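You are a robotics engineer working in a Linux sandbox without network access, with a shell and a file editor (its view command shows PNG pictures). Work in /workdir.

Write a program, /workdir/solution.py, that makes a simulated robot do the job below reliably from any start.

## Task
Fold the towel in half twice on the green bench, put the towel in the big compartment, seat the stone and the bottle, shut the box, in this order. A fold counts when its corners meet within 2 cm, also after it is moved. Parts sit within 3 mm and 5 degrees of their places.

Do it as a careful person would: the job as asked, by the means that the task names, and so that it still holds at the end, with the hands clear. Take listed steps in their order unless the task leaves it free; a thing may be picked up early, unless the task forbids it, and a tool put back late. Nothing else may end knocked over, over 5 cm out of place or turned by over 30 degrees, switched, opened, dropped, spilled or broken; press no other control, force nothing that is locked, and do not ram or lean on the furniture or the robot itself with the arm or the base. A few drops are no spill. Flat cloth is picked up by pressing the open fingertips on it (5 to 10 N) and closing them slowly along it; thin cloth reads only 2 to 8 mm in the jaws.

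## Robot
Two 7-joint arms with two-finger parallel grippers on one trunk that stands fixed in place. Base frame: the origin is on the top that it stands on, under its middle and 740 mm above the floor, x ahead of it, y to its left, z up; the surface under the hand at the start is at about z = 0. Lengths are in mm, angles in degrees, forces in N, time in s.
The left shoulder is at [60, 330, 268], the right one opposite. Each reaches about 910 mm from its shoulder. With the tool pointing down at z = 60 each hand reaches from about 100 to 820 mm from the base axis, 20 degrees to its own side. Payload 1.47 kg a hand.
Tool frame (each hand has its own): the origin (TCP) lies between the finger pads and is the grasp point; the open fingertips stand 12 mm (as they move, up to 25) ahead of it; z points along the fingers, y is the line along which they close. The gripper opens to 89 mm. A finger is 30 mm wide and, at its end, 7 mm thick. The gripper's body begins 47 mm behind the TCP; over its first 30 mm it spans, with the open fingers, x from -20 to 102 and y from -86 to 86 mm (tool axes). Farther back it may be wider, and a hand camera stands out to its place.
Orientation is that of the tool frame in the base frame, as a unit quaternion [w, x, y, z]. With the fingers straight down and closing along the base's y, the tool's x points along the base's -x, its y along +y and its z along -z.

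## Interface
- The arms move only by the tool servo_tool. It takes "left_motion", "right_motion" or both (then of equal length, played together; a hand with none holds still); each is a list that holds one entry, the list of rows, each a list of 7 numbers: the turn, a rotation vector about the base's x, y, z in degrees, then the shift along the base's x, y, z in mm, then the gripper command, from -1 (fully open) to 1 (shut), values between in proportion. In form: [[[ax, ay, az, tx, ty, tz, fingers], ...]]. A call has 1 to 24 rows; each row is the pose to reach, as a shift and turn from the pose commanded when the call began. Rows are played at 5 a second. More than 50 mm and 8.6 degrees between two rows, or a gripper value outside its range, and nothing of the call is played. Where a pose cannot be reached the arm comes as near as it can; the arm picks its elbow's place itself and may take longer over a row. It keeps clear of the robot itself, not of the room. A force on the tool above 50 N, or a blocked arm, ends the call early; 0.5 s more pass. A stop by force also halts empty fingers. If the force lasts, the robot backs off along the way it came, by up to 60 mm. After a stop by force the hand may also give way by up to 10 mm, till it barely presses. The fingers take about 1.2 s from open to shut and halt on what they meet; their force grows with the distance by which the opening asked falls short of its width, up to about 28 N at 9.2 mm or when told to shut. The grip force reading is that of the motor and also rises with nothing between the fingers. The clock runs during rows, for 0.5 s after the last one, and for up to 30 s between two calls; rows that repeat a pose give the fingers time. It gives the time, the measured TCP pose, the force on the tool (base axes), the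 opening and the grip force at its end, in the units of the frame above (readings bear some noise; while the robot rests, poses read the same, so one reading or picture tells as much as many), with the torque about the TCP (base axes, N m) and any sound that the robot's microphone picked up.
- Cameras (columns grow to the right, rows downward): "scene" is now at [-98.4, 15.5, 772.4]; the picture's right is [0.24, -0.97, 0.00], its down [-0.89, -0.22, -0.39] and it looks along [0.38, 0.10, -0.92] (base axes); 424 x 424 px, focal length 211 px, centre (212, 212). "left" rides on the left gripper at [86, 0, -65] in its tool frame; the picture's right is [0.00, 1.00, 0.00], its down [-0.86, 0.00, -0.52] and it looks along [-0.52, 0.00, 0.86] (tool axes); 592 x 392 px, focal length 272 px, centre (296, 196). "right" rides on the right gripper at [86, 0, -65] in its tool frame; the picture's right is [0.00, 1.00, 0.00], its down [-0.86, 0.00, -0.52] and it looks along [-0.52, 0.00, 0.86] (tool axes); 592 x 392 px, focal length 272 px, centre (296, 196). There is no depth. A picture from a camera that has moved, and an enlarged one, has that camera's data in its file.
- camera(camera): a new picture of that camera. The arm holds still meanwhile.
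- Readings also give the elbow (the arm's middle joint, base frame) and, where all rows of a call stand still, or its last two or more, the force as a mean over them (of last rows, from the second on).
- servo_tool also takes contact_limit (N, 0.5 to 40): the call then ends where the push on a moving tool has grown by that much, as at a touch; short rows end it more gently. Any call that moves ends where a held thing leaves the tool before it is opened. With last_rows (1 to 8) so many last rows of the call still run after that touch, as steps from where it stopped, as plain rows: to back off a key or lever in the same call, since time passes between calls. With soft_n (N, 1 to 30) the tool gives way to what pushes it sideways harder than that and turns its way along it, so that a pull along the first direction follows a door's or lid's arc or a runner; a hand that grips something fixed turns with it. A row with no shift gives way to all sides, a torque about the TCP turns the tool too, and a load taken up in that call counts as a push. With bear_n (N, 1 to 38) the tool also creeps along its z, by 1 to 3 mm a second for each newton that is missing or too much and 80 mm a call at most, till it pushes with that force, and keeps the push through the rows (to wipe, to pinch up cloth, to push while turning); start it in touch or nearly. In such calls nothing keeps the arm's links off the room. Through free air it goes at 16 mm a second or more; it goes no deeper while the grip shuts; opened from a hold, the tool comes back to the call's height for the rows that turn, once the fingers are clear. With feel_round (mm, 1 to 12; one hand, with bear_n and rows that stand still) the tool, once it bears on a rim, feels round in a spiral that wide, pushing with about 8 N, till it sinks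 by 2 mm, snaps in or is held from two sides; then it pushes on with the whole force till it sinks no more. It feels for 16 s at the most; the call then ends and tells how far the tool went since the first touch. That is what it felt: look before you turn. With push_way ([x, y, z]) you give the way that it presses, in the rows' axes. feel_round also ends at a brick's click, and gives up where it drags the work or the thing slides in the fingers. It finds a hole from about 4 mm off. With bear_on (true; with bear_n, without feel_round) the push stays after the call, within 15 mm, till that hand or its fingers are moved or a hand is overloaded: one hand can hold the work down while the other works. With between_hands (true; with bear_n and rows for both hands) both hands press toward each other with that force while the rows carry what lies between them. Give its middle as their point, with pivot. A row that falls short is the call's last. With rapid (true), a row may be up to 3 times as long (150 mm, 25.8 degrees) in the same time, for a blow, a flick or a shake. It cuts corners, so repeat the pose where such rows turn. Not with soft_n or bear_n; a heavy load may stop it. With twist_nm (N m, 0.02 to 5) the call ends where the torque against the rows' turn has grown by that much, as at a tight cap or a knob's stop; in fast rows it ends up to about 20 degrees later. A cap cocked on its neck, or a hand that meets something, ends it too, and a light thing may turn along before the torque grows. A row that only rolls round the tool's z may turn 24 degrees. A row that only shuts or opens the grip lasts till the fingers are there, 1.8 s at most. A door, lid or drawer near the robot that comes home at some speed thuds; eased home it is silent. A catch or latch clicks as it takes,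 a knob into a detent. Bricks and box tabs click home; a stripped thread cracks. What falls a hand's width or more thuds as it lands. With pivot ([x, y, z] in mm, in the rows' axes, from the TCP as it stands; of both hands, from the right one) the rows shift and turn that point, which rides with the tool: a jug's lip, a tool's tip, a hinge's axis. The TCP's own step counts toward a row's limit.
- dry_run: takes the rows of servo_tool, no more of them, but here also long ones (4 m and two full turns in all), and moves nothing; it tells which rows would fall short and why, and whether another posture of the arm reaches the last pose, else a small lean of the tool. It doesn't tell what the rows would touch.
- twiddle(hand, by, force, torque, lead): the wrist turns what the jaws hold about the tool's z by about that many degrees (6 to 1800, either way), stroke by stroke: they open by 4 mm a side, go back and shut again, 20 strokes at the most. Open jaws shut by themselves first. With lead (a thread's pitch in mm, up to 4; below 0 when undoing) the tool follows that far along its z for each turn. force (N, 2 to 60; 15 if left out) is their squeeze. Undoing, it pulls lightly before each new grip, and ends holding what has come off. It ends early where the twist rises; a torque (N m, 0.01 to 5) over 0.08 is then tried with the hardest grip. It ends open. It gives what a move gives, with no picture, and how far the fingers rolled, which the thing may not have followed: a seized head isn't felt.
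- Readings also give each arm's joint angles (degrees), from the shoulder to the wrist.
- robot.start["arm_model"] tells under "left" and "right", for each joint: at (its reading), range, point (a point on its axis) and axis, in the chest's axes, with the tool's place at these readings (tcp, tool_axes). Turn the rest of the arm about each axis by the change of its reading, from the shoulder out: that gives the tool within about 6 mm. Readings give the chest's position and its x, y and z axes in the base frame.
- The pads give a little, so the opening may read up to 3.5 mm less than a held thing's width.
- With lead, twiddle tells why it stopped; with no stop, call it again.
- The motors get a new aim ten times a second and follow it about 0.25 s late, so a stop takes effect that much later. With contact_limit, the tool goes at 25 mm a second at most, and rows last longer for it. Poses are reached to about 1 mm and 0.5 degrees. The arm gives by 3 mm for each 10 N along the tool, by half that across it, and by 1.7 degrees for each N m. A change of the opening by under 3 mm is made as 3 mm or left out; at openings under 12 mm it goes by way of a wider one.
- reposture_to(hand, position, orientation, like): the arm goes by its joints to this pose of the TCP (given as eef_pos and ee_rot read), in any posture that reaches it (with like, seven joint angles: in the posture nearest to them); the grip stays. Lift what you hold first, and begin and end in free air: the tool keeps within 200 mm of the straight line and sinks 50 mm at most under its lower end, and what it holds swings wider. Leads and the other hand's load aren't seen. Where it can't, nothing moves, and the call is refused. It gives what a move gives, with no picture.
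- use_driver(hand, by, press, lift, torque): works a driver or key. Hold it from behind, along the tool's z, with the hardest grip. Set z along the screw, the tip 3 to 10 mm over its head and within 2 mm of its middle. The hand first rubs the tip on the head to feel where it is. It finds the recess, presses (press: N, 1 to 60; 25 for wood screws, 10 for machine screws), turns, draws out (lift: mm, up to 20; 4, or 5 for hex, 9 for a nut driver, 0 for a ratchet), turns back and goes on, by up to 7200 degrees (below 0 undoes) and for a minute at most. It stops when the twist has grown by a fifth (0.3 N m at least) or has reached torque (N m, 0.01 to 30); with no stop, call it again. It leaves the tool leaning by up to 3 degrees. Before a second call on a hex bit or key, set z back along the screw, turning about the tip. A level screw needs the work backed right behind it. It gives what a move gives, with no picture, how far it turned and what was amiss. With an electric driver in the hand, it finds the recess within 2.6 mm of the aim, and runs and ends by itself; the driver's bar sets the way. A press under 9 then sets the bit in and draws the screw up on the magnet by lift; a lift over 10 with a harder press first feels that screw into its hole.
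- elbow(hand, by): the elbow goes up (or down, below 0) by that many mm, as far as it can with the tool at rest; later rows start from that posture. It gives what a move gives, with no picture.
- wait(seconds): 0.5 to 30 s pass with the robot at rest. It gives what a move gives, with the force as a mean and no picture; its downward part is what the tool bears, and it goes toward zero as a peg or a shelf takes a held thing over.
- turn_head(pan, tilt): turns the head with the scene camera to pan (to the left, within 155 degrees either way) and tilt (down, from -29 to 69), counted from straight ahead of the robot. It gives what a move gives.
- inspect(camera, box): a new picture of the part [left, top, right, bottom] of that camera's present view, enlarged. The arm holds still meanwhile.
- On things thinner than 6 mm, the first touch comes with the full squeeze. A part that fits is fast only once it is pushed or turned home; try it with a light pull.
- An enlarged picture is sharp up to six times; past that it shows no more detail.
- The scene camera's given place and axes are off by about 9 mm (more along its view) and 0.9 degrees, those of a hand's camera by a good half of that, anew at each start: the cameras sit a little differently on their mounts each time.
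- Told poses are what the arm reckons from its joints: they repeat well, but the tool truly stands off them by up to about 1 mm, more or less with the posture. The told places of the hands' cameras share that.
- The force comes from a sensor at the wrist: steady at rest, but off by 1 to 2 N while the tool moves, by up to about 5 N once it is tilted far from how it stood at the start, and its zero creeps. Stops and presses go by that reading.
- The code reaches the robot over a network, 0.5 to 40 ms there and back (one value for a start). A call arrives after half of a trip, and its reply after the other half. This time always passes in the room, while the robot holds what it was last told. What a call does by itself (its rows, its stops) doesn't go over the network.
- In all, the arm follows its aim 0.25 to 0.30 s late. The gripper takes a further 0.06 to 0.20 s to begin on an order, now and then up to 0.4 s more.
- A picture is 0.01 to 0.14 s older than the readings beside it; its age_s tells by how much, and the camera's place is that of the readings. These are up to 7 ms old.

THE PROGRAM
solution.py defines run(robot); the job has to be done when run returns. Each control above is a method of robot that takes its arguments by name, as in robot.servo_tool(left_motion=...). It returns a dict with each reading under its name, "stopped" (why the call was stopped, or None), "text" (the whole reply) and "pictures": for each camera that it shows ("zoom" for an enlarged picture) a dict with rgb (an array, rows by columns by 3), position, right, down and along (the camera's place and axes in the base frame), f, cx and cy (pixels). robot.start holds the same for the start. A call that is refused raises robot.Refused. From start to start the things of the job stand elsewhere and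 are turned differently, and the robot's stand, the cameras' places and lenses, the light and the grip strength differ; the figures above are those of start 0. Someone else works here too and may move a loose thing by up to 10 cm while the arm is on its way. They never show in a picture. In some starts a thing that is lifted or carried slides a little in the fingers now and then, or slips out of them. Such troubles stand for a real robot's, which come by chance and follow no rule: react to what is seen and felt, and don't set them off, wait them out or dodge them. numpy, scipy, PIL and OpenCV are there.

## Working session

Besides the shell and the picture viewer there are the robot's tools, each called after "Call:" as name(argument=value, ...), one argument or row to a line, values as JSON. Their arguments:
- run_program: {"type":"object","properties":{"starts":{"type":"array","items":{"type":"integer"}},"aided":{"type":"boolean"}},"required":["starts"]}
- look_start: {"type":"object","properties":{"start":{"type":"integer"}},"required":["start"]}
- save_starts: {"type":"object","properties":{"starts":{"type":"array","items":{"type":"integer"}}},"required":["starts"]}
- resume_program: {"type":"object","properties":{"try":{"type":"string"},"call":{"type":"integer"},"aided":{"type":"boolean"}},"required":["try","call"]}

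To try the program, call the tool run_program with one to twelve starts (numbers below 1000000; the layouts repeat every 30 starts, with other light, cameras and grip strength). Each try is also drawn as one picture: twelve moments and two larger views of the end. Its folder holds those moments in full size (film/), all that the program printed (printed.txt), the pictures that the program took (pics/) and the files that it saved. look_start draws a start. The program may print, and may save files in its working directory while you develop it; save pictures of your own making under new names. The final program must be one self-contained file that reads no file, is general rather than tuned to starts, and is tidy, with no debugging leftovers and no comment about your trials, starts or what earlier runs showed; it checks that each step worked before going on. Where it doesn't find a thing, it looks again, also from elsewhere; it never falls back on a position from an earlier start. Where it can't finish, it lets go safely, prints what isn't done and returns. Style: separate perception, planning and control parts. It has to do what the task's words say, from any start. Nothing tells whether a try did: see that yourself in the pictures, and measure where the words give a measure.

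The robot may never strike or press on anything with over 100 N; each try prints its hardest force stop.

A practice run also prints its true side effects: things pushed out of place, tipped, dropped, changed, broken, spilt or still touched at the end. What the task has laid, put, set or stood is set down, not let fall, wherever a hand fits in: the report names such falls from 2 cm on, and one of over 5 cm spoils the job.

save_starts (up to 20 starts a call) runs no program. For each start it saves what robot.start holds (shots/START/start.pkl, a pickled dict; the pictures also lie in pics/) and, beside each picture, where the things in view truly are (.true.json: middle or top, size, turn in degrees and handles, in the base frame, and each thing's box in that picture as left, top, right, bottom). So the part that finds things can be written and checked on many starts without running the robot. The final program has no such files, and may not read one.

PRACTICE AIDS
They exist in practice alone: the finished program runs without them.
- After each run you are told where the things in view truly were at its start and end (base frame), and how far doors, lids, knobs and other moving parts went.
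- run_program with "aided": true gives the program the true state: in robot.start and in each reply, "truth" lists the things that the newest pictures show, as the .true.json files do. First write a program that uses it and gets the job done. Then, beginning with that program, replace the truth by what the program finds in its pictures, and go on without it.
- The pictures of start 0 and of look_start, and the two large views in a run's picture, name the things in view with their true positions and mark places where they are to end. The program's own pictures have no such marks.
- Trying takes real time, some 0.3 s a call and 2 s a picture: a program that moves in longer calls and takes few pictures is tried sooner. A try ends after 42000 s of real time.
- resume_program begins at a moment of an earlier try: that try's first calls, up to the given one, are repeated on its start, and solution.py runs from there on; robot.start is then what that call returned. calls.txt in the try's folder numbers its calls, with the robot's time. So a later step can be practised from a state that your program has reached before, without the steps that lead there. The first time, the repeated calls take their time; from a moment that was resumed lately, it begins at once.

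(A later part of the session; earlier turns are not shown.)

```bash
cd /workdir; cat src/i_parts.py src/i_unfurl.py
```

```text
class Packer:
    """Handles the stone, the bottle and the lid."""

    def __init__(self, place):
        self.place, self.arms, self.eyes = place, place.arms, place.eyes
        self.hand = self.name = self.hold = self.width = self.first_fit = self.has_slid = None
        self.seated, self.nudged_at = set(), []

    @property
    def held(self):
        return Thing(self.name, self.arms.pose(self.hand).then(self.hold))

    @property
    def holding(self):
        return self.name is not None and -4.0 < self.arms.width(self.hand) - self.width < 3.0

    def _check_grip(self):
        if not self.holding:
            raise Trouble(f"the {self.name} is not in the fingers")

    def _plan_nudge(self, thing):
        stuck = sum(norm(spot - thing.centre) < 6 for spot in self.nudged_at) >= 3
        return None if stuck else plan_nudge(thing, self.place.room)

    def _nudge(self, thing):
        """Draws a thing away from what hems it in, with the shut fingertips resting lightly on it."""
        place, arms, nudge = self.place, self.arms, self._plan_nudge(thing)
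        if nudge is None:
            raise Trouble(f"no hand gets at the {thing.name}")
        hand, tool, shift = nudge
        self.nudged_at.append(thing.centre)
        place.rest(other(hand))
        place.rise(hand)
        arms.grip({hand: 0.0})
        place.travel(hand, tool.at(max(tool.point[2] + 45.0, 125.0)))
        arms.settle(hand, tool.shifted(25.0 * UP))
        touched = arms.shift(hand, -35.0 * UP, step=3.0, contact_limit=3.0)
        note("NUDGE", touched, arms.pose(hand).point - tool.point, shift, arms.force(hand))
        if touched:
            arms.shift(hand, shift, step=4.0, bear_n=3.0, push_way=[0.0, 0.0, -1.0])
        arms.move({hand: arms.aim[hand].at(140.0)}, step=20.0)

    def _approach(self, name, plan):
        """Takes a hand over a thing till a second look, from there if it can be, bears out where it is. Returns the carry."""
        place, unmoved = self.place, False
        for _ in range(5):
            before = place.things[name]
            if before.floor > 0 and name != "lid":
                place.measure("box")
            carry = plan(before)
            if carry is None:
                self._nudge(before)
                raise Trouble(f"the {name} had to be drawn free first")
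            place.rest(other(carry.hand))
            place.rise(carry.hand)
            self.arms.grip({carry.hand: min(carry.width + FINGER_ROOM, FULL_OPENING)})
            place.travel(carry.hand, before.pose.then(carry.grip).shifted(HOVER[name] * UP))
            if before.floor > 0:
                return carry
            seen = place.recognise(self.eyes.look(carry.hand), before)
            if unmoved and not seen:
                return carry
            now = place.things[name] if seen else place.measure(name)
            if name == "bottle" and before.upright and now.upright:
                now.pose.axes = before.pose.axes
            unmoved = norm(now.centre - before.centre) < 8 and abs(wrap(now.yaw - before.yaw)) < 8
            if unmoved and seen:
                return carry
        raise Trouble(f"the {name} is not seen clearly from above")

    def _take(self, name, plan):
        """Takes a thing as `plan(thing)` says and brings it over its goal, which is returned."""
        arms, carry = self.arms, self._approach(name, plan)
        hand, thing = carry.hand, self.place.things[name]
        arms.settle(hand, thing.pose.then(carry.grip).shifted(58.0 * UP))
        arms.shift(hand, -58.0 * UP, step=6.0, contact_limit=6.0)
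        if arms.pose(hand).point[2] - thing.pose.then(carry.grip).point[2] > 8.0:
            raise Trouble(f"the fingers met something beside the {name}")
        squaring = standing((0.0, 0.0), wrap(heading(carry.grip.axes[:, 1]), 90.0) * (name == "stone"))
        self.hand, self.name, self.width, self.hold, self.has_slid = hand, name, carry.width, carry.grip.inverse().then(squaring), False
        arms.grip({hand: 0.0})
        self.hold.point[[0, 2]] = arms.pose(hand).inward(thing.pose.point)[[0, 2]]
        self._check_grip()
        self.first_fit = fit_held(self.eyes.look(hand), arms.pose(hand), self.held)
        arms.shift(hand, HOVER[name] * UP, step=20.0)
        self._check_grip()
        self.place.travel(hand, carry.goal.then(carry.grip).shifted(HOVER[name] * UP), self.held)
        return carry.goal.then(squaring)

    def _look_at_hold(self):
        """Takes into account how the thing has slid in the fingers. Returns the picture."""
        self._check_grip()
        view, tool = self.eyes.look(self.hand), self.arms.pose(self.hand)
        slide = fit_held(view, tool, self.held, self.first_fit) - self.first_fit
        across_view = np.cross(slide[:3], unit(tool.inward(view.pose.point) - self.hold.point))
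        if norm(across_view) > 0.7 or norm(slide[:3]) > 3.0 or norm(slide[3:]) > (0.6 if self.name == "lid" else 2.5):
            note("SLID", slide)
            self.hold, self.has_slid = slid(self.hold, slide), self.has_slid or norm(slide[:3]) > 2.0
        return view

    def _height_over(self, goal):
        self._check_grip()
        return self.held.pose.point[2] - goal.point[2]

    def _poise(self, goal, height):
        self.arms.settle(self.hand, goal.then(self.hold.inverse()).shifted(height * UP))

    def _lower(self, goal, beyond=6.0):
        """Brings the thing straight down towards `goal` till it touches."""
        self.arms.shift(self.hand, -(self._height_over(goal) + beyond) * UP, step=3.0, contact_limit=4.0)

    def _aim_at_pocket(self, goal):
        """Looks at the box from where the hand is. Returns the goal, moved as the box is seen to lie, or None."""
        known, view = self.place.things["box"], self._look_at_hold()
        box = known if self.name == "lid" else fit_pocket(view, known, self.held)
        if box is None:
            return None
        note("box again", box.centre - known.centre, box.yaw - known.yaw)
        self.place.things["box"] = box
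        return box.pose.then(known.pose.inverse().then(goal))

    def _press_home(self, goal):
        """Feels for the seat if the thing bears on its rim, and presses it all the way down."""
        arms, hand = self.arms, self.hand
        rim = (HULLS["box"][:, 2].max() if self.name == "lid" else INSERT_TOP) - goal.point[2]
        for pushes_left in (2, 1, 0):
            height = self._height_over(goal)
            note("high", height, arms.force(hand), self.held.pose.point - goal.point)
            if height < (1.0 if pushes_left else 2.5):
                return
            if height > rim + 2.5 or not pushes_left:
                raise Trouble(f"the {self.name} does not go into its place")
            way = {"feel_round": 4.0} if height > rim - 3.0 and pushes_left == 2 else {"soft_n": 1.5}
            arms.play({hand: [arms.aim[hand]] * 8}, bear_n=10.0, push_way=[0.0, 0.0, -1.0], **way)

    def _let_go(self):
        arms, hand, thing = self.arms, self.hand, self.held
        rest = standing if thing.upright or thing.name != "bottle" else lying
        self.place.things[self.name] = Thing(self.name, rest(thing.centre, thing.yaw, max(thing.floor, 0.0) * self.holding))
        self.name = None
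        arms.grip({hand: min(arms.width(hand) + 9.0, FULL_OPENING)})
        arms.shift(hand, np.clip(190.0 - arms.aim[hand].point[2], 1.0, HOVER[thing.name]) * UP, step=30.0)

    def _set_down(self, goal):
        self._look_at_hold()
        self._poise(goal, 36.0)
        self._lower(goal, 15.0)
        self._let_go()

    def free_hand(self):
        """After a mishap: sets down on a free spot what is still held, or else notes where it was lost."""
        place, arms, hand = self.place, self.arms, self.hand
        for _ in range(3):
            if not self.holding:
                break
            try:
                arms.shift(hand, max(HOVER[self.name] + 10 - self.held.floor, 1.0) * UP, step=20.0)
                grip = self.hold.inverse()
                carries = (best_goal(self.name, hand, grip, self.width, goals, costs, place.room)
                           for goals, costs in handy_poses(self.held, place.things["box"], place.room))
                goal = next((carry.goal for carry in carries if carry), place.things[self.name].pose)
                place.travel(hand, goal.then(grip).shifted(HOVER[self.name] * UP), self.held)
                self._set_down(goal)
            except Trouble:
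                continue
        if self.holding:
            self._lower(standing(self.held.centre, 0.0))
        if self.name:
            self._let_go()

    def _is_shut(self):
        """Whether a look from above, or one from elsewhere, shows the lid square on the box."""
        box, view = self.place.things["box"], None
        for _ in range(3):
            view = self.place.look_at(at_height(box.centre, 40.0), avoid=view and view.pose.point)
            lid, support = fit_thing([view], "shut box", (*box.centre, box.yaw))
            note("SHUT", support, lid.centre - box.centre)
            if support > (0.8 if self.has_slid else 0.45) and looks_right(view, Thing("lid", lid.pose.at(SEATS["lid"][2]))):
                return True
        return False

    def _sits(self, name):
        """Whether a look from above shows the stone or the bottle in its seat."""
        box = self.place.things["box"]
        seat = Thing(name, seat_poses(name, box)[0])
        view = self.place.look_at(at_height(box.centre, 40.0))
        if self.place.recognise(view, box):
            seat = Thing(name, seat_poses(name, self.place.things["box"])[0])
        top = HULLS[name][HULLS[name][:, 2] == HULLS[name][:, 2].max()]
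        shares = [share_of(view, "stone" if name == "stone" else "towel", seat.pose.outward(top * [part, part, 1])) for part in (0.3, 0.6)]
        return min(shares) > 0.7

    def put_aside(self, name, plan):
        """Moves a thing to the spot that `plan(thing)` finds for it."""
        try:
            self._set_down(self._take(name, plan))
        finally:
            self.free_hand()

    def clear(self, name, leeway_of):
        """Takes a thing out of the way, after the small ones that lie where the lid is to go. Returns whether that could be done."""
        place = self.place

        def plan(thing, *ignored):
            room = place.room.without(*ignored)
            return plan_parking(thing, leeway_of, room) or plan_parking(thing, leeway_of, room.with_flat_towel())

        def beside(spot, small, points):
            return np.minimum(leeway_of(small, points), spot.distance(points).min(-1) - 45)

        def out_of_way(thing):
            points = thing.prism.lattice(15)
            return min(leeway_of(name, points), place.things["box"].prism.distance(points).min() + 4) > 0 and thing.floor < 5

        dropped = False
        for _ in range(10):
            thing = place.things.get(name)
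            if thing is None or name in self.seated:
                return True
            if not dropped and (out_of_way(thing) or place.towel and place.towel.covers(thing.prism)):
                return True
            dropped = True
            with contextlib.suppress(Trouble):
                thing = place.measure(name)
                if out_of_way(thing):
                    return True
                if name == "lid" and (carry := plan(thing, "stone", "bottle")):
                    for small in ("stone", "bottle"):
                        self.clear(small, partial(beside, Thing(name, carry.goal).prism))
                if not plan(thing) and not self._plan_nudge(thing):
                    break
                self.put_aside(name, plan)
                dropped = False
        return False

    def _make_room(self, thing):
        """Takes the things that come later out of the way if it is they that keep this one from its seat."""
        box, room, later = self.place.things["box"], self.place.room, list(SEATS)[list(SEATS).index(thing.name) + 1:]
        if not plan_relay(thing, box, room, to_seat=True) and (relay := plan_relay(thing, box, room.without(*later))):
            spots = np.array([thing.centre, relay.goal.point[:2], seat_poses(thing.name, box).point[0, :2]])
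            for name in later:
                self.clear(name, lambda _, points: norm(points[..., None, :] - spots).min((-1, -2)) - 100)

    def _uncover(self, name):
        """Looks for a thing, if need be under the lid. Returns it."""
        try:
            return self.place.measure(name)
        except Trouble:
            if name != "lid":
                covered = self.place.measure("lid").prism
                self.clear("lid", lambda _, points: covered.distance(points).min(-1))
            return self.place.measure(name)

    def seat(self, name):
        """One try at taking a thing from where it lies into its place in the box."""
        place = self.place

        def to_seat(thing):
            return plan_seating(thing, place.things["box"], place.room)

        def to_free_spot(thing):
            return plan_relay(thing, place.things["box"], place.room)

        for _ in range(4):
            thing = self._uncover(name)
            if to_seat(thing):
                break
            self._make_room(thing)
            self.put_aside(name, to_free_spot)
        place.measure("box")
        try:
            goal = self._aim_at_pocket(self._take(name, to_seat))
            if goal is None:
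                raise Trouble("the box is not where it was")
            self._poise(goal, 36.0)
            goal = self._aim_at_pocket(goal) or goal
            self._poise(goal, 20.0)
            self._lower(goal)
            self._press_home(goal)
            self._let_go()
        finally:
            self.free_hand()
        if not (self._is_shut() if name == "lid" else self._sits(name)):
            raise Trouble(f"the {name} is not seen in its place")
        self.seated.add(name)


class Unfurler:
    """Gets a pinched towel to hang from two neighbouring corners, each held by its faces."""

    ENTRY, END, DEPTH, GAP = 25.0, 270.0, 16.0, 5.0
    OPENINGS, SWINGS = (50.0, 36.0, 64.0), (0.0, 30.0, 15.0)

    def __init__(self, place, meeting):
        self.place, self.arms, self.eyes, self.meeting = place, place.arms, place.eyes, meeting
        self.runner, self.holder = meeting.runner, meeting.holder

    def _move(self, goals, step=25.0, settle=1, **options):
        return self.arms.move(goals, step, settle, lenient=True, **options)

    def _check_grip(self, hand):
        if not self.arms.holds_cloth(hand):
            raise Trouble("the towel is not in the fingers")

    def _clamp(self, hand):
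        """Shuts a hand, a second time if it halts on a twist of the cloth. Returns whether it holds a single layer."""
        arms = self.arms
        for again in (False, True):
            if again:
                arms.grip({hand: 14.0}, rows=2)
            arms.play({hand: [arms.aim[hand]] * 2}, {hand: 0.0}, lenient=True)
            if arms.width(hand) < 3.6:
                break
        note("clamp", hand, arms.width(hand))
        return arms.holds_cloth(hand) and arms.width(hand) < 2.6

    def _side_view(self):
        tool = self.arms.pose(self.runner)
        return self.eyes.enlarge("scene", tool.outward(cuboid(250, 2, -110, 140))), tool

    def _take_corner(self, opening):
        """Turns the pinch level, so that the corner stands out from it, and shuts the holder on it. Returns whether it is caught."""
        arms, place, meeting, runner, holder = self.arms, self.place, self.meeting, self.runner, self.holder
        place.steer(runner, meeting.offering(0.0, 25.0))
        self._move({runner: meeting.offering(0.0)})
        self._check_grip(runner)
        arms.grip({holder: opening})
        place.steer(holder, meeting.taking(90.0))
        peek("offer", meeting)
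        self._move({holder: meeting.taking(0.0)}, 15.0)
        peek("around", meeting)
        arms.grip({holder: 14.0}, rows=4)
        if self._clamp(holder):
            return True
        self._withdraw(holder)
        return False

    def _withdraw(self, hand):
        self.arms.grip({hand: 50.0}, rows=3)
        self._move({hand: self.arms.aim[hand].shifted(-90 * self.arms.aim[hand].axes[:, 2])}, 20.0, settle=0)

    def _narrow(self, gap):
        """Brings the runner's pads so near each other that the cloth slides between them."""
        self.arms.grip({self.runner: gap}, rows=4)
        if self.arms.width(self.runner) < gap - 0.5:
            self.arms.grip({self.runner: 2 * gap - self.arms.width(self.runner)})
        if self.arms.width(self.runner) > gap + 3:
            note("entered jam", self.arms.width(self.runner))
            raise Trouble("the hem of the towel stands across the fingers")

    def _run_down(self):
        """Runs down the hem, steering so that it stays well between the pads, and shuts on its end. Returns its depth there."""
        gauge, out = None, -14.0
        self._move({self.runner: self.meeting.running(out, self.ENTRY)}, 15.0)
        self._narrow(self.GAP)
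        note("entered", self.arms.width(self.runner))
        _S["log"] = []
        for length in np.linspace(self.ENTRY, self.END, 9)[1:]:
            out = min(out + 3.0, length / 2)
            goal = {self.runner: self.meeting.running(out, np.sqrt(length ** 2 - out ** 2))}
            if self._move(goal, 10.0, contact_limit=4.0):
                _S["log"].append("snag")
                self.arms.grip({self.runner: 11.0}, rows=2)
                if self._move(goal, 10.0, contact_limit=4.0):
                    note("lost", *_S["log"])
                    raise Trouble("the hem of the towel is caught in the fingers")
                self._narrow(self.GAP)
            self._check_grip(self.holder)
            sight = self._side_view()
            gauge = gauge or HemGauge(*sight)
            depth = gauge.depth(*sight)
            _S["log"].append(f"{out:.0f}:{depth:.0f}" + f"({gauge.fit:.2f} {gauge.row} {gauge.column})" * (not _S["log"]))
            if depth < 4.0:
                note("lost", *_S["log"])
                raise Trouble("the hem of the towel was lost")
            out += np.clip(depth - self.DEPTH, -10.0, 15.0)
        note("ran", *_S["log"])
        if not self._clamp(self.runner):
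            raise Trouble("the second corner of the towel was not caught")
        return depth

    def _reach_second_corner(self, swing):
        self._check_grip(self.holder)
        self._withdraw(self.runner)
        self.place.steer(self.holder, self.meeting.holding(swing))
        self.place.steer(self.runner, self.meeting.running(130.0, 30.0))
        self.arms.wait(0.5)
        peek("hang", self.meeting)
        return self._run_down()

    def unfurl(self):
        """Returns how deep the runner holds the hem."""
        self.eyes.turn_head(self.meeting.top[1] / 8, 46.0)
        if not any(self._take_corner(opening) for opening in self.OPENINGS):
            raise Trouble("the corner of the towel was not caught")
        swings = iter(self.SWINGS)
        depth = persist(lambda: self._reach_second_corner(next(swings)), len(self.SWINGS))
        peek("ran", self.meeting)
        return depth

    def give_up(self):
        """Leaves the towel hanging from one hand. Returns that hand."""
        keeper = self.holder if self.arms.holds_cloth(self.holder) else self.runner
        if norm(self.arms.aim[other(keeper)].point[:2] - self.meeting.top[:2]) < 160:
            self._withdraw(other(keeper))
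        self.place.rest(other(keeper))
        self._check_grip(keeper)
        return keeper
```

```bash
cd /workdir; cat src/g_parts.py; cat dev/tail.py; cat dev/hooks.py | head -80; ls dev/e*.py | tail -30 | tr '\n' ' '
```

```text
# ======================================================================================
# Planning: looking, and moving the rigid things
# ======================================================================================

HOVER = {"stone": 90.0, "bottle": 90.0, "lid": 110.0}
LEEWAY = {"stone": 50.0, "bottle": 80.0, "lid": 12.0}
EDGE_ROOM = {"stone": 100.0, "bottle": 150.0, "lid": 0.0}
FINGER_ROOM = 26.0


def looking_posture(hand, target, distance, room, joints, avoid=None):
    """The posture nearest to `joints` in which the hand's camera looks at `target`, well away from the point `avoid`."""
    yaws, pitches = np.array(list(itertools.product(range(0, 360, 15), (22, 36, 8, -10)))).T
    axes = tool_axes(yaws, pitches)
    cameras = target - axes @ (distance * unit([-0.34, 0, 0.94]))
    postures = upright_posture(hand, Pose(cameras - axes @ [86.0, 0, -65.0], axes))
    margins = np.minimum(posture_gap(hand, postures, room, resting_posture(other(hand))) - 15, posture_margin(hand, postures, room) - 4)
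    costs = (np.abs(postures - joints) @ [1, 1, 0, 1, 0.5, 0.5, 0.4]) + 6 * np.abs(pitches - 22)
    if avoid is not None:
        costs = costs + 15 * (0.45 * distance - norm(cameras - avoid)).clip(0)
    return postures[np.argmin(np.where(margins > 0, costs, np.inf))] if margins.max() > 0 else None


def grips_of(thing, seating):
    """The ways to hold a thing: poses of the tool in the thing's axes, the widths held and a cost for each."""
    if not thing.upright:
        ways = [(yaw, pitch, 45 if yaw % 180 else 28) for yaw in range(0, 360, 90) for pitch in range(-60, 61, 15)]
    elif thing.name != "stone":
        ways = itertools.product(range(0, 360, 15), range(-42, 43, 14), [30 if thing.name == "lid" else 28])
    elif seating:
        ways = itertools.product((0, 180), (-40.5, *range(-40, 41, 8), 40.5), [25])
    else:
        ways = [(yaw, pitch, 75 if yaw % 180 == 90 else 25) for yaw in (0, 16, 90, 164, 180, 196, 270, 344) for pitch in range(-63, 64, 7)]
    yaws, pitches, widths = np.array(list(ways), float).reshape(-1, 3).T
    lowest = 17.0 if thing.name == "lid" else 14.0 if seating else 8.0 if thing.floor > 0 else 6.0
    tips = (lowest + 14.0 * np.abs(np.sin(np.radians(pitches))))[:, None] * UP
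    axes = tool_axes(yaws, pitches)
    grips = Pose(tips - axes[..., 2] * tip_length(widths)[:, None], axes)
    if not thing.upright:
        body = np.outer(widths == 28, [1, 0, 0]) * (8 * axes[:, :1, 2] - 7)
        grips = lying(np.zeros(2), 0).inverse().then(grips.shifted(body))
    elif thing.name == "stone" and seating:
        grips = grips.shifted(-unit(axes[..., 2] * [1, 1, 0]) * 13.0 * (np.abs(pitches) > 40)[:, None])
    askew = (thing.name == "stone") * np.abs(wrap(yaws, 90.0))
    return grips, widths, np.abs(pitches) + (np.abs(pitches) - 42).clip(0) + 0.4 * (widths - 25) + 4 * askew


def access(hand, tools, room, opening, hover):
    """How well the hand gets down to each of these poses; positive where it can."""
    opening = np.minimum(opening, FULL_OPENING)
    points = gripper_points(opening)
    margins = [np.minimum(3 * things_gap(tools, points, [*room.prisms.values(), *FEET]), 40.0),
               40 * (things_gap(tools, points, [disc((0, 0), 2000.0)]) - 1.5), -400 * (tools.axes[..., 2, 2] + 0.4)]
    return np.min(margins + [posture_margin(hand, upright_posture(hand, tools.shifted(lift * UP)), room, opening)
                             for lift in (0.0, hover)], axis=0)


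def seat_poses(name, box):
    """The poses in which a thing sits in its place; round and even things have several."""
    yaws = np.arange(0, 360, 15 if name == "bottle" else 180)
    return box.pose.then(Pose(np.tile(SEATS[name], (len(yaws), 1)), turn(2, yaws)))


@dataclass
class Carry:
    hand: str
    grip: Pose
    width: float
    goal: Pose
    worth: float


def best_goal(name, hand, grip, width, goals, goal_costs, room):
    """The carry to the best of `goals` for a thing that is held in a given way, or None."""
    setting = access(hand, goals.then(grip), room.without(name).with_open_box(), width + 8, HOVER[name])
    worth = np.where(setting > 0, 2 * np.minimum(setting, 15) - goal_costs, -np.inf)
    return Carry(hand, grip, width, goals[worth.argmax()], worth.max()) if setting.max() > 0 else None


def plan_carry(thing, goals, goal_costs, room, ways=None):
    """The best hand and grip, out of all or the given ones, to take a thing to one of `goals`, or None."""
    grips, widths, costs = ways or grips_of(thing, False)
    around, best = room.around(thing), None
    for hand in HANDS:
        taking = access(hand, thing.pose.then(grips), around, widths + FINGER_ROOM, HOVER[thing.name])
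        merits = taking - costs
        for index in sorted(np.flatnonzero(taking > 0), key=lambda index: -merits[index])[:4500 // len(goals.point)]:
            if best and best.worth >= merits[index] + 25 - np.min(goal_costs):
                break
            carry = best_goal(thing.name, hand, grips[index], widths[index], goals, goal_costs - merits[index], room)
            if carry and (best is None or carry.worth > best.worth):
                best = carry
    return best


def has_route(thing, carry, room):
    """Whether the arm can take a thing from over where it lies to over the goal of a carry."""
    hand, room, load = carry.hand, room.without(thing.name), thing.pose.then(carry.grip).inward(thing.skin)
    start, goal = (upright_posture(hand, pose.then(carry.grip).shifted(HOVER[thing.name] * UP)) for pose in (thing.pose, carry.goal))
    idle = resting_posture(other(hand))
    return find_route(hand, start, goal, lambda trial: posture_gap(hand, trial, room, idle, carry.width, load) - 2, room, True) is not None


def plan_seating(thing, box, room):
    """The carry to a thing's seat with a grip that leans little more than the seat calls for, or None."""
    if thing.floor > 0 or not thing.upright:
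        return None
    seats, (grips, widths, costs) = seat_poses(thing.name, box), grips_of(thing, True)
    setting = [access(hand, seats[0].then(grips), room.without(*SEATS).with_open_box(), widths + 8, HOVER[thing.name]) for hand in HANDS]
    fair = costs <= costs[np.max(setting, axis=0) > 0].min(initial=99.0) + (16 if thing.name == "stone" else 28)
    return plan_carry(thing, seats, 0.0, room, (grips[fair], widths[fair], costs[fair]))


def plan_nudge(thing, room):
    """A hand, its pose with the shut fingertips on top of a hemmed-in thing and the shift that draws it free; or None."""
    around, outline = room.around(thing), thing.prism.lattice(25)
    shifts = np.r_[np.zeros((1, 2)), 42.0 * direction(np.arange(0, 360, 15))]
    points = outline + shifts[:, None]
    gaps = [prism.distance(points).min(1) for prism in [*around.prisms.values(), *FEET]] + [-room.bench.distance(points).max(1)]
    crowding = ((50 - np.array(gaps)).clip(0) ** 2).sum(0)
    if thing.name == "lid" or crowding[0] - crowding.min() < 300:
        return None
    shift = at_height(shifts[crowding.argmin()], 0.0)
    top = at_height(thing.pose.outward([0, 0, 15.0])[:2], thing.prism.height)
    yaws, pitches, offsets = np.array(list(itertools.product(range(0, 360, 15), (0, 15, -15, 30, -30), (0.0, 0.12)))).T
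    axes = tool_axes(yaws, pitches)
    lower_corner = axes[..., 2] * tip_length(0.0) - 14.0 * np.sign(axes[:, 2:, 0].round(2)) * axes[..., 0]
    tools = Pose(top + offsets[:, None] * shift - lower_corner, axes)
    margins = np.array([np.minimum(*(access(hand, tools.shifted(way), around, 0.0, 60.0) for way in (0.0, shift))) for hand in HANDS])
    across = np.abs(axes[..., 1] @ unit(shift))
    worth = np.where(margins > 0, np.minimum(margins, 15) - np.abs(pitches) - across * (20 + 200 * offsets) - 20 * offsets, -np.inf)
    hand, index = np.unravel_index(worth.argmax(), worth.shape)
    return (HANDS[hand], tools[index], shift) if margins.max() > 0 else None


def free_poses(thing, room, cost_of, limit=np.inf):
    """Batches of (poses, costs) of a thing on free parts of the bench, from the cheapest up to a limit.

    `cost_of` judges the points that the thing would cover. A bottle on its side may also stay so, at the last.
    """
    big = thing.name == "lid"
    yaws, spots = thing.yaw + np.arange(0, 360, 15 if big else 45), room.bench.lattice(20 if big else 35)
    spots = spots[room.without(thing.name).clearance(spots) > min(thing.prism.size) / 2]
    spots, yaws = np.tile(spots, (len(yaws), 1)), np.repeat(yaws, len(spots))
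    outline = Thing(thing.name, standing((0, 0), 0)).prism.lattice(32)
    points = spots[:, None] + outline @ np.swapaxes(turn(2, yaws)[:, :2, :2], 1, 2)
    neighbours = [prism.distance(points) - 26 * big for name, prism in room.without(thing.name).prisms.items() if name in SEATS]
    clearance = reduce(np.minimum, neighbours, room.without(*SEATS).clearance(points)).min(1)
    free = np.flatnonzero(clearance > (12 if big else 35))
    costs = np.full(len(spots), np.inf)
    costs[free] = cost_of(points[free]) - 0.3 * clearance[free].clip(max=40 if big else 80)
    costs += (EDGE_ROOM[thing.name] - room.inland(spots)).clip(0)
    order = np.argsort(costs)[:(costs < limit).sum()]
    order = np.r_[order[:300], order[300::len(order) // 900 + 1]] if thing.upright else order[:300]
    for rest in [standing] + [lying] * (not thing.upright):
        for batch in np.array_split(order, len(order) // 150 + 1) if len(order) else ():
            yield rest(spots[batch], yaws[batch]), costs[batch]


def handy_poses(thing, target, room):
    """Free poses that both hands reach well, above all the one that is nearer to the thing `target`."""
    near, far = sorted((point[:2] for point in SHOULDER.values()), key=lambda point: norm(point - target.centre))

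    def cost_of(points):
        spots = points.mean(1)
        excess = [np.abs(norm(spots - near) - 430) - 110, np.abs(norm(spots - far) - 460) - 140, 200 - spots[:, 0]]
        return 0.2 * np.clip(excess, 0, None).sum(0)

    return free_poses(thing, room, cost_of)


def plan_relay(thing, box, room, to_seat=False):
    """A carry to a spot on the bench from which a hand can take the thing to its seat; else, unless `to_seat`, to any."""
    fallback = None
    for goals, costs in handy_poses(thing, box, room):
        carry = plan_carry(thing, goals, costs, room)
        if carry and has_route(thing, carry, room):
            if plan_seating(Thing(thing.name, carry.goal), box, room):
                return carry
            fallback = fallback or carry
    return None if to_seat else fallback


def plan_parking(thing, leeway_of, room):
    """A carry that takes a thing out of the way, or to where a second one does, or at least farther off; else None.

    `leeway_of` tells for a thing's name and the points that it covers how far out of the way it is.
    """
    def cost_of(points):
        shared = np.max([norm(points - SHOULDER[hand][:2]) for hand in HANDS], axis=0).min(-1)
        leeway = leeway_of(thing.name, points)
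        way = thing.centre + np.linspace(0, points.mean(-2) - thing.centre, 12)
        carrying = 0.08 * norm(way[-1] - way[0]) + 60 * (thing.name != "lid") * (room.prisms["box"].distance(way).min(0) < 0)
        return 0.3 * (850 - shared).clip(0) + 3 * (25 + LEEWAY[thing.name] / 2 - leeway).clip(0) + 1000 * (leeway < 6) + carrying

    def carries(start, batches):
        planned = (plan_carry(start, goals, costs, room) for goals, costs in batches)
        return (carry for carry in planned if carry and has_route(start, carry, room))

    clear = list(free_poses(thing, room, cost_of, 900.0))
    relays = (relay for relay in carries(thing, handy_poses(thing, thing, room)) if any(carries(Thing(thing.name, relay.goal), clear)))
    farther = free_poses(thing, room, cost_of, cost_of(thing.prism.lattice(32)) - 80.0)
    return next(itertools.chain(carries(thing, clear), relays if clear else (), carries(thing, farther)), None)
import sys, time, pickle, traceback, functools
np.set_printoptions(precision=1, suppress=True, linewidth=220)
_S = dict(t0=time.time(), truth={}, n=0, place=None, calls=0)
def note(*a):
    p = _S['place']
    with open('log.txt', 'a') as f: print(f"[{_S['calls']} {p.arms.reply['time'] if p else 0:.0f}s]", *[round(float(x), 2) if isinstance(x, (float, np.floating)) else x for x in a], file=f)
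class Spy:
    def __init__(s, r): s.r = r; s.start = r.start; s.Refused = r.Refused
    def __getattr__(s, k):
        def call(**kw):
            _S['calls'] += 1
            out = getattr(s.r, k)(**kw)
            for t in out.get('truth') or []: _S['truth'][t['name']] = t
            if out['stopped'] and 'as much as' not in out['stopped']: note('STOP', k, out['stopped'].split(';')[0], *[p.arms.joints(h).round() if 0 else np.array(out[h + '_joint angles']) * JOINT_SIGNS[h] for h in HANDS if 'left the tool' not in out['stopped']])
            for l in out['text'].split('\n'):
                if 'sound' in l or 'thud' in l or 'heard' in l or 'reach' in l: note('TEXT', l.replace('approached as far as the arm can: ', ''), *[np.array(out[h + '_joint angles']) * JOINT_SIGNS[h] for h in HANDS if 'reach' in l])
            if k in ('camera', 'inspect'):
                p = _S['place']; pic = list(out['pictures'].values())[0]; m = p.eyes.mounts[kw['camera']]
                pickle.dump(dict(pic=pic, cam=kw['camera'], mount=np.median(m, 0) if m else np.zeros(6), truth=out.get('truth'), tool={h: (p.arms.pose(h).point, p.arms.pose(h).axes, p.arms.width(h)) for h in HANDS}), open(f"v{_S['calls']:03d}.pkl", 'wb'))
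                pk = _S.get('packer')
                if pk and pk.name and out.get('truth'):
                    t = [t for t in out['truth'] if t['name'] == NAMES[pk.name]]
                    if t:
                        t = t[0]; c = pk.held.pose.outward([0, 0, t['size'][2] / 2])
                        note('INHAND', pk.name, (np.array(t['centre']) - c) @ p.arms.pose(pk.hand).axes, 'yaw', 0 if pk.name == 'bottle' else wrap(t['yaw'] - pk.held.yaw, 180), 'tilt', t['tilt'], 'w', p.arms.width(pk.hand))
            return out
        return call
NAMES = {'box': 'cleaning kit box', 'lid': 'kit box lid', 'stone': 'oilstone', 'bottle': 'dropper bottle'}
def brief(x):
    if isinstance(x, Thing): return f"{x.name}@{x.pose.point} {x.yaw:.1f}{'' if x.upright else ' lying'}"
    if isinstance(x, Carry): return f"carry {x.hand} to {x.goal.point} worth {x.worth:.0f}"
    if isinstance(x, (tuple, list)): return '(' + ','.join(brief(y) for y in x) + ')'
    if isinstance(x, (float, np.floating)): return f'{x:.2f}'
    if isinstance(x, (str, int, bool, np.bool_, np.ndarray)) or x is None: return str(x)
    return '.'
def trace(owner, name):
    f = owner[name] if isinstance(owner, dict) else getattr(owner, name)
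    @functools.wraps(f)
    def g(*a, **k):
        t = time.process_time(); out = f(*a, **k); note(name, *[x for x in a if isinstance(x, str)], '->', brief(out), f'cpu {time.process_time()-t:.1f}'); return out
    owner.__setitem__(name, g) if isinstance(owner, dict) else setattr(owner, name, g)
def _init(s, *a):
    Exception.__init__(s, *a); note('TROUBLE', *a); _S.setdefault('troubles', []).append(str(a[0])[:60])
Trouble.__init__ = _init
def KK(): return np.array(_S['truth']['towel']['own_corners'], float)
def tw(tag, frame=None):
    t = _S['truth'].get('towel')
    if t:
        K = KK(); D = np.sort(norm(K[:, None] - K)[np.triu_indices(4, 1)]).round().astype(int).tolist()
        L = K if frame is None else np.c_[Rect(frame[:2], frame[2], (0, 0)).inward(K), K[:, 2]]
        note('TOWEL', tag, 'top', int(t['top_z']), str(L.round().astype(int).tolist()).replace(' ', ''), D[1], D[5])
        return D
def keep(place, stroke=None, station=None, **more):
    pickle.dump(dict(bench=vars(place.bench), wall=place.wall, things={n: vars(t.pose) for n, t in place.things.items()}, mounts=place.eyes.mounts, edges=place.edges, opening=place.arms.opening, stroke=stroke and (vars(stroke), station), **more), open(f"s{_S['calls']:03d}.pkl", 'wb'))
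def restore(robot, path):
    d = pickle.load(open('/workdir/runs/' + path, 'rb')); _S['calls'] = int(path[-7:-4])
    place = _S['place'] = Workplace(Spy(robot))
    place.bench, place.wall = Rect(**d['bench']), d['wall']
    place.things = {n: Thing(n, Pose(**p)) for n, p in d['things'].items()}
    place.eyes.mounts = d['mounts']; place.arms.opening.update(d.get('opening', {}))
    for t in robot.start.get('truth') or []: _S['truth'][t['name']] = t
    n = place.wall[1]; back, *ends, front = sorted(place.bench.sides(10.), key=lambda f: f[:, :2].mean(0) @ n)
    place.edges = d.get('edges', np.r_[front, max(ends, key=lambda f: f[0, :2] @ -left_of(n))])
    return place, d
def folder_of(robot, path):
    place, d = restore(robot, path); f = Folder(place, Packer(place))
    if d.get('stroke'): f.stroke, f.station = Stroke(**d['stroke'][0]), d['stroke'][1]; f.stroke = next((s for s in (HALVE, SPREAD) if s == f.stroke), f.stroke)
    f.middle = None if f.station is None else f.stroke.middle(f.station)
    return f
def stash(f, course, grips): keep(f.place, stance=[vars(j) for j in course.stance], grips=grips, meeting=vars(_S['meeting']), station_=course.station); note('HALVE', course.stance, course.station, course.cost)
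FILM = []; NCOL = 7; PEEK = True
def film(im, tag):
    h, w = im.shape[:2]; im = cv2.resize((255 * (np.asarray(im)[:, (w - h) // 2:][:, :h] / 255) ** .8).astype(np.uint8), (256, 256), interpolation=cv2.INTER_AREA)
    cv2.putText(im, tag, (4, 14), 0, 0.5, (255, 255, 0)); FILM.append(im); ims = FILM + [0 * im] * (-len(FILM) % NCOL)
    cv2.imwrite('strip.png', np.vstack([np.hstack(ims[i:i + NCOL]) for i in range(0, len(ims), NCOL)])[..., ::-1]); cv2.imwrite(f'f{len(FILM):02d}_{tag.split()[0]}.png', im[..., ::-1])
def snap(hand, box, tag): film(list(_S['place'].arms.robot.inspect(camera=hand, box=box)['pictures'].values())[0]['rgb'], tag)
def scene_at(p, r, tag): film(_S['place'].eyes.enlarge('scene', p + drum(r, -r / 2, r / 2)).rgb, tag)
def peek(tag, m):
    _S['meeting'] = m
    if not PEEK: return
    arms = _S['place'].arms; h = m.holder if tag in ('taken', 'hang') else m.runner
    if tag == 'offer': snap(m.holder, [186, 110, 406, 330], tag)
    elif tag == 'ran': scene_at(arms.pose(h).point, 80, tag)
    else: snap(h, [176, 130, 416, 370], tag)
    if 'towel' in _S['truth']: t = arms.pose(h); K = KK(); i = norm(K - t.point).argmin(); note('PEEK', tag, i, t.inward(K[i]) - [0, 0, 24.5])
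def peek2(tag, f):
    if not PEEK: return
    if tag in ('hang',): f.place.overlook(); scene_at(at_height(f.state[:, :2].mean(0), f.state[0, 3] * .6), 220, 'two')
    else:
        for h in f.hands: snap(h, [100, 0, 492, 392], f'{tag} {h}')
def pick(robot, cases):
    n = robot.start['time']
    return min(cases, key=lambda c: abs(float([l for l in open('/workdir/runs/' + c[:-8] + 'calls.txt') if l.startswith(str(int(c[-7:-4])) + ' ')][0].split()[1]) - n))
def turn_no(n):
    import os
    return int(os.getcwd().split('runs/')[-1][:3]) % n
dev/e41.py dev/e42.py dev/e43.py dev/e44.py dev/e45.py dev/e46.py dev/e47.py dev/e48.py dev/e49.py dev/e5.py dev/e50.py dev/e51.py dev/e52.py dev/e53.py dev/e54.py dev/e55.py dev/e6.py dev/e7.py dev/e75.py dev/e76.py dev/e8.py dev/e9.py dev/e90.py dev/e91.py dev/e92.py dev/e93.py dev/e94.py dev/e95.py dev/ed.py dev/edge1.py 
```

```bash
cd /workdir; cat dev/hooks.py; cat > dev/e96.py <<'E'
PEEK = False
def run(robot):
    import os
    n = int(os.getcwd().split('start')[-1].split('/')[0])
    place = Workplace(robot); packer = Packer(place); place.survey(); out = []
    if n % 30 == 28:
        for name in SEATS:
            if time.time() - _S['t0'] < 400: persist(lambda: packer.seat(name), 3); out.append(name)
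    else:
        f = Folder(place, packer)
        while time.time() - _S['t0'] < 330:
            try:
                holds = f.find_holds()
                out.append(f"{min((h.cost for h in holds if h.stroke.kind == 'pinch'), default=199):.0f}")
                f.make([h for h in holds if h.stroke is SPREAD])
            except Trouble as t: out.append(f'!{t}')
    print(*out, f"{time.time() - _S['t0']:.0f}")
E
python3 dev/build.py; sh dev/b.sh dev/e96.py; python3 dev/chk.py; tail -60 solution.py | head -45
```

```text
def KK(): return np.array(_S['truth']['towel']['own_corners'], float)
def tw(tag, frame=None):
    t = _S['truth'].get('towel')
    if t:
        K = KK(); D = np.sort(norm(K[:, None] - K)[np.triu_indices(4, 1)]).round().astype(int).tolist()
        L = K if frame is None else np.c_[Rect(frame[:2], frame[2], (0, 0)).inward(K), K[:, 2]]
        note('TOWEL', tag, 'top', int(t['top_z']), str(L.round().astype(int).tolist()).replace(' ', ''), D[1], D[5])
        return D
def keep(place, stroke=None, station=None, **more):
    pickle.dump(dict(bench=vars(place.bench), wall=place.wall, things={n: vars(t.pose) for n, t in place.things.items()}, mounts=place.eyes.mounts, edges=place.edges, opening=place.arms.opening, stroke=stroke and (vars(stroke), station), **more), open(f"s{_S['calls']:03d}.pkl", 'wb'))
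def restore(robot, path):
    d = pickle.load(open('/workdir/runs/' + path, 'rb')); _S['calls'] = int(path[-7:-4])
    place = _S['place'] = Workplace(Spy(robot))
    place.bench, place.wall = Rect(**d['bench']), d['wall']
    place.things = {n: Thing(n, Pose(**p)) for n, p in d['things'].items()}
    place.eyes.mounts = d['mounts']; place.arms.opening.update(d.get('opening', {}))
    for t in robot.start.get('truth') or []: _S['truth'][t['name']] = t
    n = place.wall[1]; back, *ends, front = sorted(place.bench.sides(10.), key=lambda f: f[:, :2].mean(0) @ n)
    place.edges = d.get('edges', np.r_[front, max(ends, key=lambda f: f[0, :2] @ -left_of(n))])
    return place, d
def folder_of(robot, path):
    place, d = restore(robot, path); f = Folder(place, Packer(place))
    if d.get('stroke'): f.stroke, f.station = Stroke(**d['stroke'][0]), d['stroke'][1]; f.stroke = next((s for s in (HALVE, SPREAD) if s == f.stroke), f.stroke)
    f.middle = None if f.station is None else f.stroke.middle(f.station)
    return f
def stash(f, course, grips): keep(f.place, stance=[vars(j) for j in course.stance], grips=grips, meeting=vars(_S['meeting']), station_=course.station); note('HALVE', course.stance, course.station, course.cost)
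FILM = []; NCOL = 7; PEEK = True
def film(im, tag):
    h, w = im.shape[:2]; im = cv2.resize((255 * (np.asarray(im)[:, (w - h) // 2:][:, :h] / 255) ** .8).astype(np.uint8), (256, 256), interpolation=cv2.INTER_AREA)
    cv2.putText(im, tag, (4, 14), 0, 0.5, (255, 255, 0)); FILM.append(im); ims = FILM + [0 * im] * (-len(FILM) % NCOL)
    cv2.imwrite('strip.png', np.vstack([np.hstack(ims[i:i + NCOL]) for i in range(0, len(ims), NCOL)])[..., ::-1]); cv2.imwrite(f'f{len(FILM):02d}_{tag.split()[0]}.png', im[..., ::-1])
def snap(hand, box, tag): film(list(_S['place'].arms.robot.inspect(camera=hand, box=box)['pictures'].values())[0]['rgb'], tag)
def scene_at(p, r, tag): film(_S['place'].eyes.enlarge('scene', p + drum(r, -r / 2, r / 2)).rgb, tag)
def peek(tag, m):
    _S['meeting'] = m
    if not PEEK: return
    arms = _S['place'].arms; h = m.holder if tag in ('taken', 'hang') else m.runner
    if tag == 'offer': snap(m.holder, [186, 110, 406, 330], tag)
    elif tag == 'ran': scene_at(arms.pose(h).point, 80, tag)
    else: snap(h, [176, 130, 416, 370], tag)
    if 'towel' in _S['truth']: t = arms.pose(h); K = KK(); i = norm(K - t.point).argmin(); note('PEEK', tag, i, t.inward(K[i]) - [0, 0, 24.5])
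def peek2(tag, f):
    if not PEEK: return
    if tag in ('hang',): f.place.overlook(); scene_at(at_height(f.state[:, :2].mean(0), f.state[0, 3] * .6), 220, 'two')
    else:
        for h in f.hands: snap(h, [100, 0, 492, 392], f'{tag} {h}')
def pick(robot, cases):
    n = robot.start['time']
    return min(cases, key=lambda c: abs(float([l for l in open('/workdir/runs/' + c[:-8] + 'calls.txt') if l.startswith(str(int(c[-7:-4])) + ' ')][0].split()[1]) - n))
def turn_no(n):
    import os
    return int(os.getcwd().split('runs/')[-1][:3]) % n
undefined hfelt in _tips_meet
undefined hslide in _slide
undefined hedge in make
    d = pickle.load(open('/workdir/runs/' + path, 'rb')); _S['calls'] = int(path[-7:-4])
    place = _S['place'] = Workplace(Spy(robot))
    place.bench, place.wall = Rect(**d['bench']), d['wall']
    place.things = {n: Thing(n, Pose(**p)) for n, p in d['things'].items()}
    place.eyes.mounts = d['mounts']; place.arms.opening.update(d.get('opening', {}))
    for t in robot.start.get('truth') or []: _S['truth'][t['name']] = t
    n = place.wall[1]; back, *ends, front = sorted(place.bench.sides(10.), key=lambda f: f[:, :2].mean(0) @ n)
    place.edges = d.get('edges', np.r_[front, max(ends, key=lambda f: f[0, :2] @ -left_of(n))])
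    return place, d
def folder_of(robot, path):
    place, d = restore(robot, path); f = Folder(place, Packer(place))
    if d.get('stroke'): f.stroke, f.station = Stroke(**d['stroke'][0]), d['stroke'][1]; f.stroke = next((s for s in (HALVE, SPREAD) if s == f.stroke), f.stroke)
    f.middle = None if f.station is None else f.stroke.middle(f.station)
    return f
def stash(f, course, grips): keep(f.place, stance=[vars(j) for j in course.stance], grips=grips, meeting=vars(_S['meeting']), station_=course.station); note('HALVE', course.stance, course.station, course.cost)
FILM = []; NCOL = 7; PEEK = True
def film(im, tag):
    h, w = im.shape[:2]; im = cv2.resize((255 * (np.asarray(im)[:, (w - h) // 2:][:, :h] / 255) ** .8).astype(np.uint8), (256, 256), interpolation=cv2.INTER_AREA)
    cv2.putText(im, tag, (4, 14), 0, 0.5, (255, 255, 0)); FILM.append(im); ims = FILM + [0 * im] * (-len(FILM) % NCOL)
    cv2.imwrite('strip.png', np.vstack([np.hstack(ims[i:i + NCOL]) for i in range(0, len(ims), NCOL)])[..., ::-1]); cv2.imwrite(f'f{len(FILM):02d}_{tag.split()[0]}.png', im[..., ::-1])
def snap(hand, box, tag): film(list(_S['place'].arms.robot.inspect(camera=hand, box=box)['pictures'].values())[0]['rgb'], tag)
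def scene_at(p, r, tag): film(_S['place'].eyes.enlarge('scene', p + drum(r, -r / 2, r / 2)).rgb, tag)
def peek(tag, m):
    _S['meeting'] = m
    if not PEEK: return
    arms = _S['place'].arms; h = m.holder if tag in ('taken', 'hang') else m.runner
    if tag == 'offer': snap(m.holder, [186, 110, 406, 330], tag)
    elif tag == 'ran': scene_at(arms.pose(h).point, 80, tag)
    else: snap(h, [176, 130, 416, 370], tag)
    if 'towel' in _S['truth']: t = arms.pose(h); K = KK(); i = norm(K - t.point).argmin(); note('PEEK', tag, i, t.inward(K[i]) - [0, 0, 24.5])
def peek2(tag, f):
    if not PEEK: return
    if tag in ('hang',): f.place.overlook(); scene_at(at_height(f.state[:, :2].mean(0), f.state[0, 3] * .6), 220, 'two')
    else:
        for h in f.hands: snap(h, [100, 0, 492, 392], f'{tag} {h}')
def pick(robot, cases):
    n = robot.start['time']
    return min(cases, key=lambda c: abs(float([l for l in open('/workdir/runs/' + c[:-8] + 'calls.txt') if l.startswith(str(int(c[-7:-4])) + ' ')][0].split()[1]) - n))
def turn_no(n):
    import os
    return int(os.getcwd().split('runs/')[-1][:3]) % n


PEEK = False
def run(robot):
```

```bash
cd /workdir; sh dev/b.sh dev/cloth.py dev/e96.py; python3 dev/chk.py; cat dev/cloth.py
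```

```text
_view0 = Eyes._view
def _view1(s, *a): v = _view0(s, *a); v.call = _S['calls']; return v
Eyes._view = _view1
HIST = []; LIMIT = 2400
_w0 = Workplace.__init__
def _w1(s, robot): _w0(s, robot if isinstance(robot, Spy) else Spy(robot)); _S['place'] = s
Workplace.__init__ = _w1
def _init(s, *a): Exception.__init__(s, *a); note('TROUBLE', *a); HIST.append('!' + str(a[0]).replace('the ', '').replace('towel', 'T')[:26])
Trouble.__init__ = _init
_find0, _make0, _seat0 = Folder.find_holds, Folder.make, Packer.seat
def _find1(f):
    holds = _find0(f); stroke, station = f.stroke, f.station
    keep(f.place, stroke, station, views=[v.call for v in f.place.towel.views])
    D = tw('seen ' + (stroke.kind if stroke else ''), None if station is None else (placed(station, stroke.length) if stroke.kind == 'flip' else station))
    if D and HIST and HIST[-1] == 'halve': HIST.append(D[1] if stroke is HALVE else D[5])
    if time.time() - _S['t0'] > LIMIT: raise TimeoutError
    return holds
_laid0, _slide0, _in0 = Folder._laid, Folder._slide, Folder.check_inside
def _laid1(f, stroke, station): _laid0(f, stroke, station); HIST.append(stroke.kind)
def _slide1(f, c): _slide0(f, c); c.sequel or HIST.append('shift')
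def _in1(f): _in0(f); HIST.append(('in' if f.stowed else 'OUT') + str((tw('inside') or [0])[-1]))
Folder._laid, Folder._slide, Folder.check_inside, _make1 = _laid1, _slide1, _in1, _make0
def hedge(c, old):
    t = _S['truth'].get('green bench'); j = c.stance[0]
    note('SCOOP', c.stroke.kind, c.stroke.side, j, c.carry[0], c.lay[-1], c.brink - old, t and Rect(np.array(t['top'][:2]), t['yaw'], (1190, 690)).distance(c.brink))
    HIST.append(f"{j.hand[0]}{'L' * (j.lean > 0)}{c.carry[0][0, 4]:.0f}/{c.lay[-1][0, 4]:.0f}")
def _seat1(p, name): _seat0(p, name); HIST.append(name)
Folder.find_holds, Folder.make, Packer.seat = _find1, _make1, _seat1
_run0 = run
def run(robot):
    try: _run0(robot)
    except TimeoutError: pass
    except Exception: note(traceback.format_exc()); print(traceback.format_exc()[-300:])
    print(*[str(k) + (f'*{n}' if (n := len(list(g))) > 1 else '') for k, g in itertools.groupby(HIST)][:45], (tw('end') or [0])[-1], round((time.time() - _S['t0']) / 60), 'min', sep='|')
def hfelt(stack):
    D = tw('felt', stack); HIST.append(f"{D[5] if D else ''}~{_S['feel']:.2f}")
def hslide(f, force):
    h = f.hands[0]; note('SLIDE', force, f.arms.pose(h).point, f.arms.force(h), f.arms.width(h))
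```

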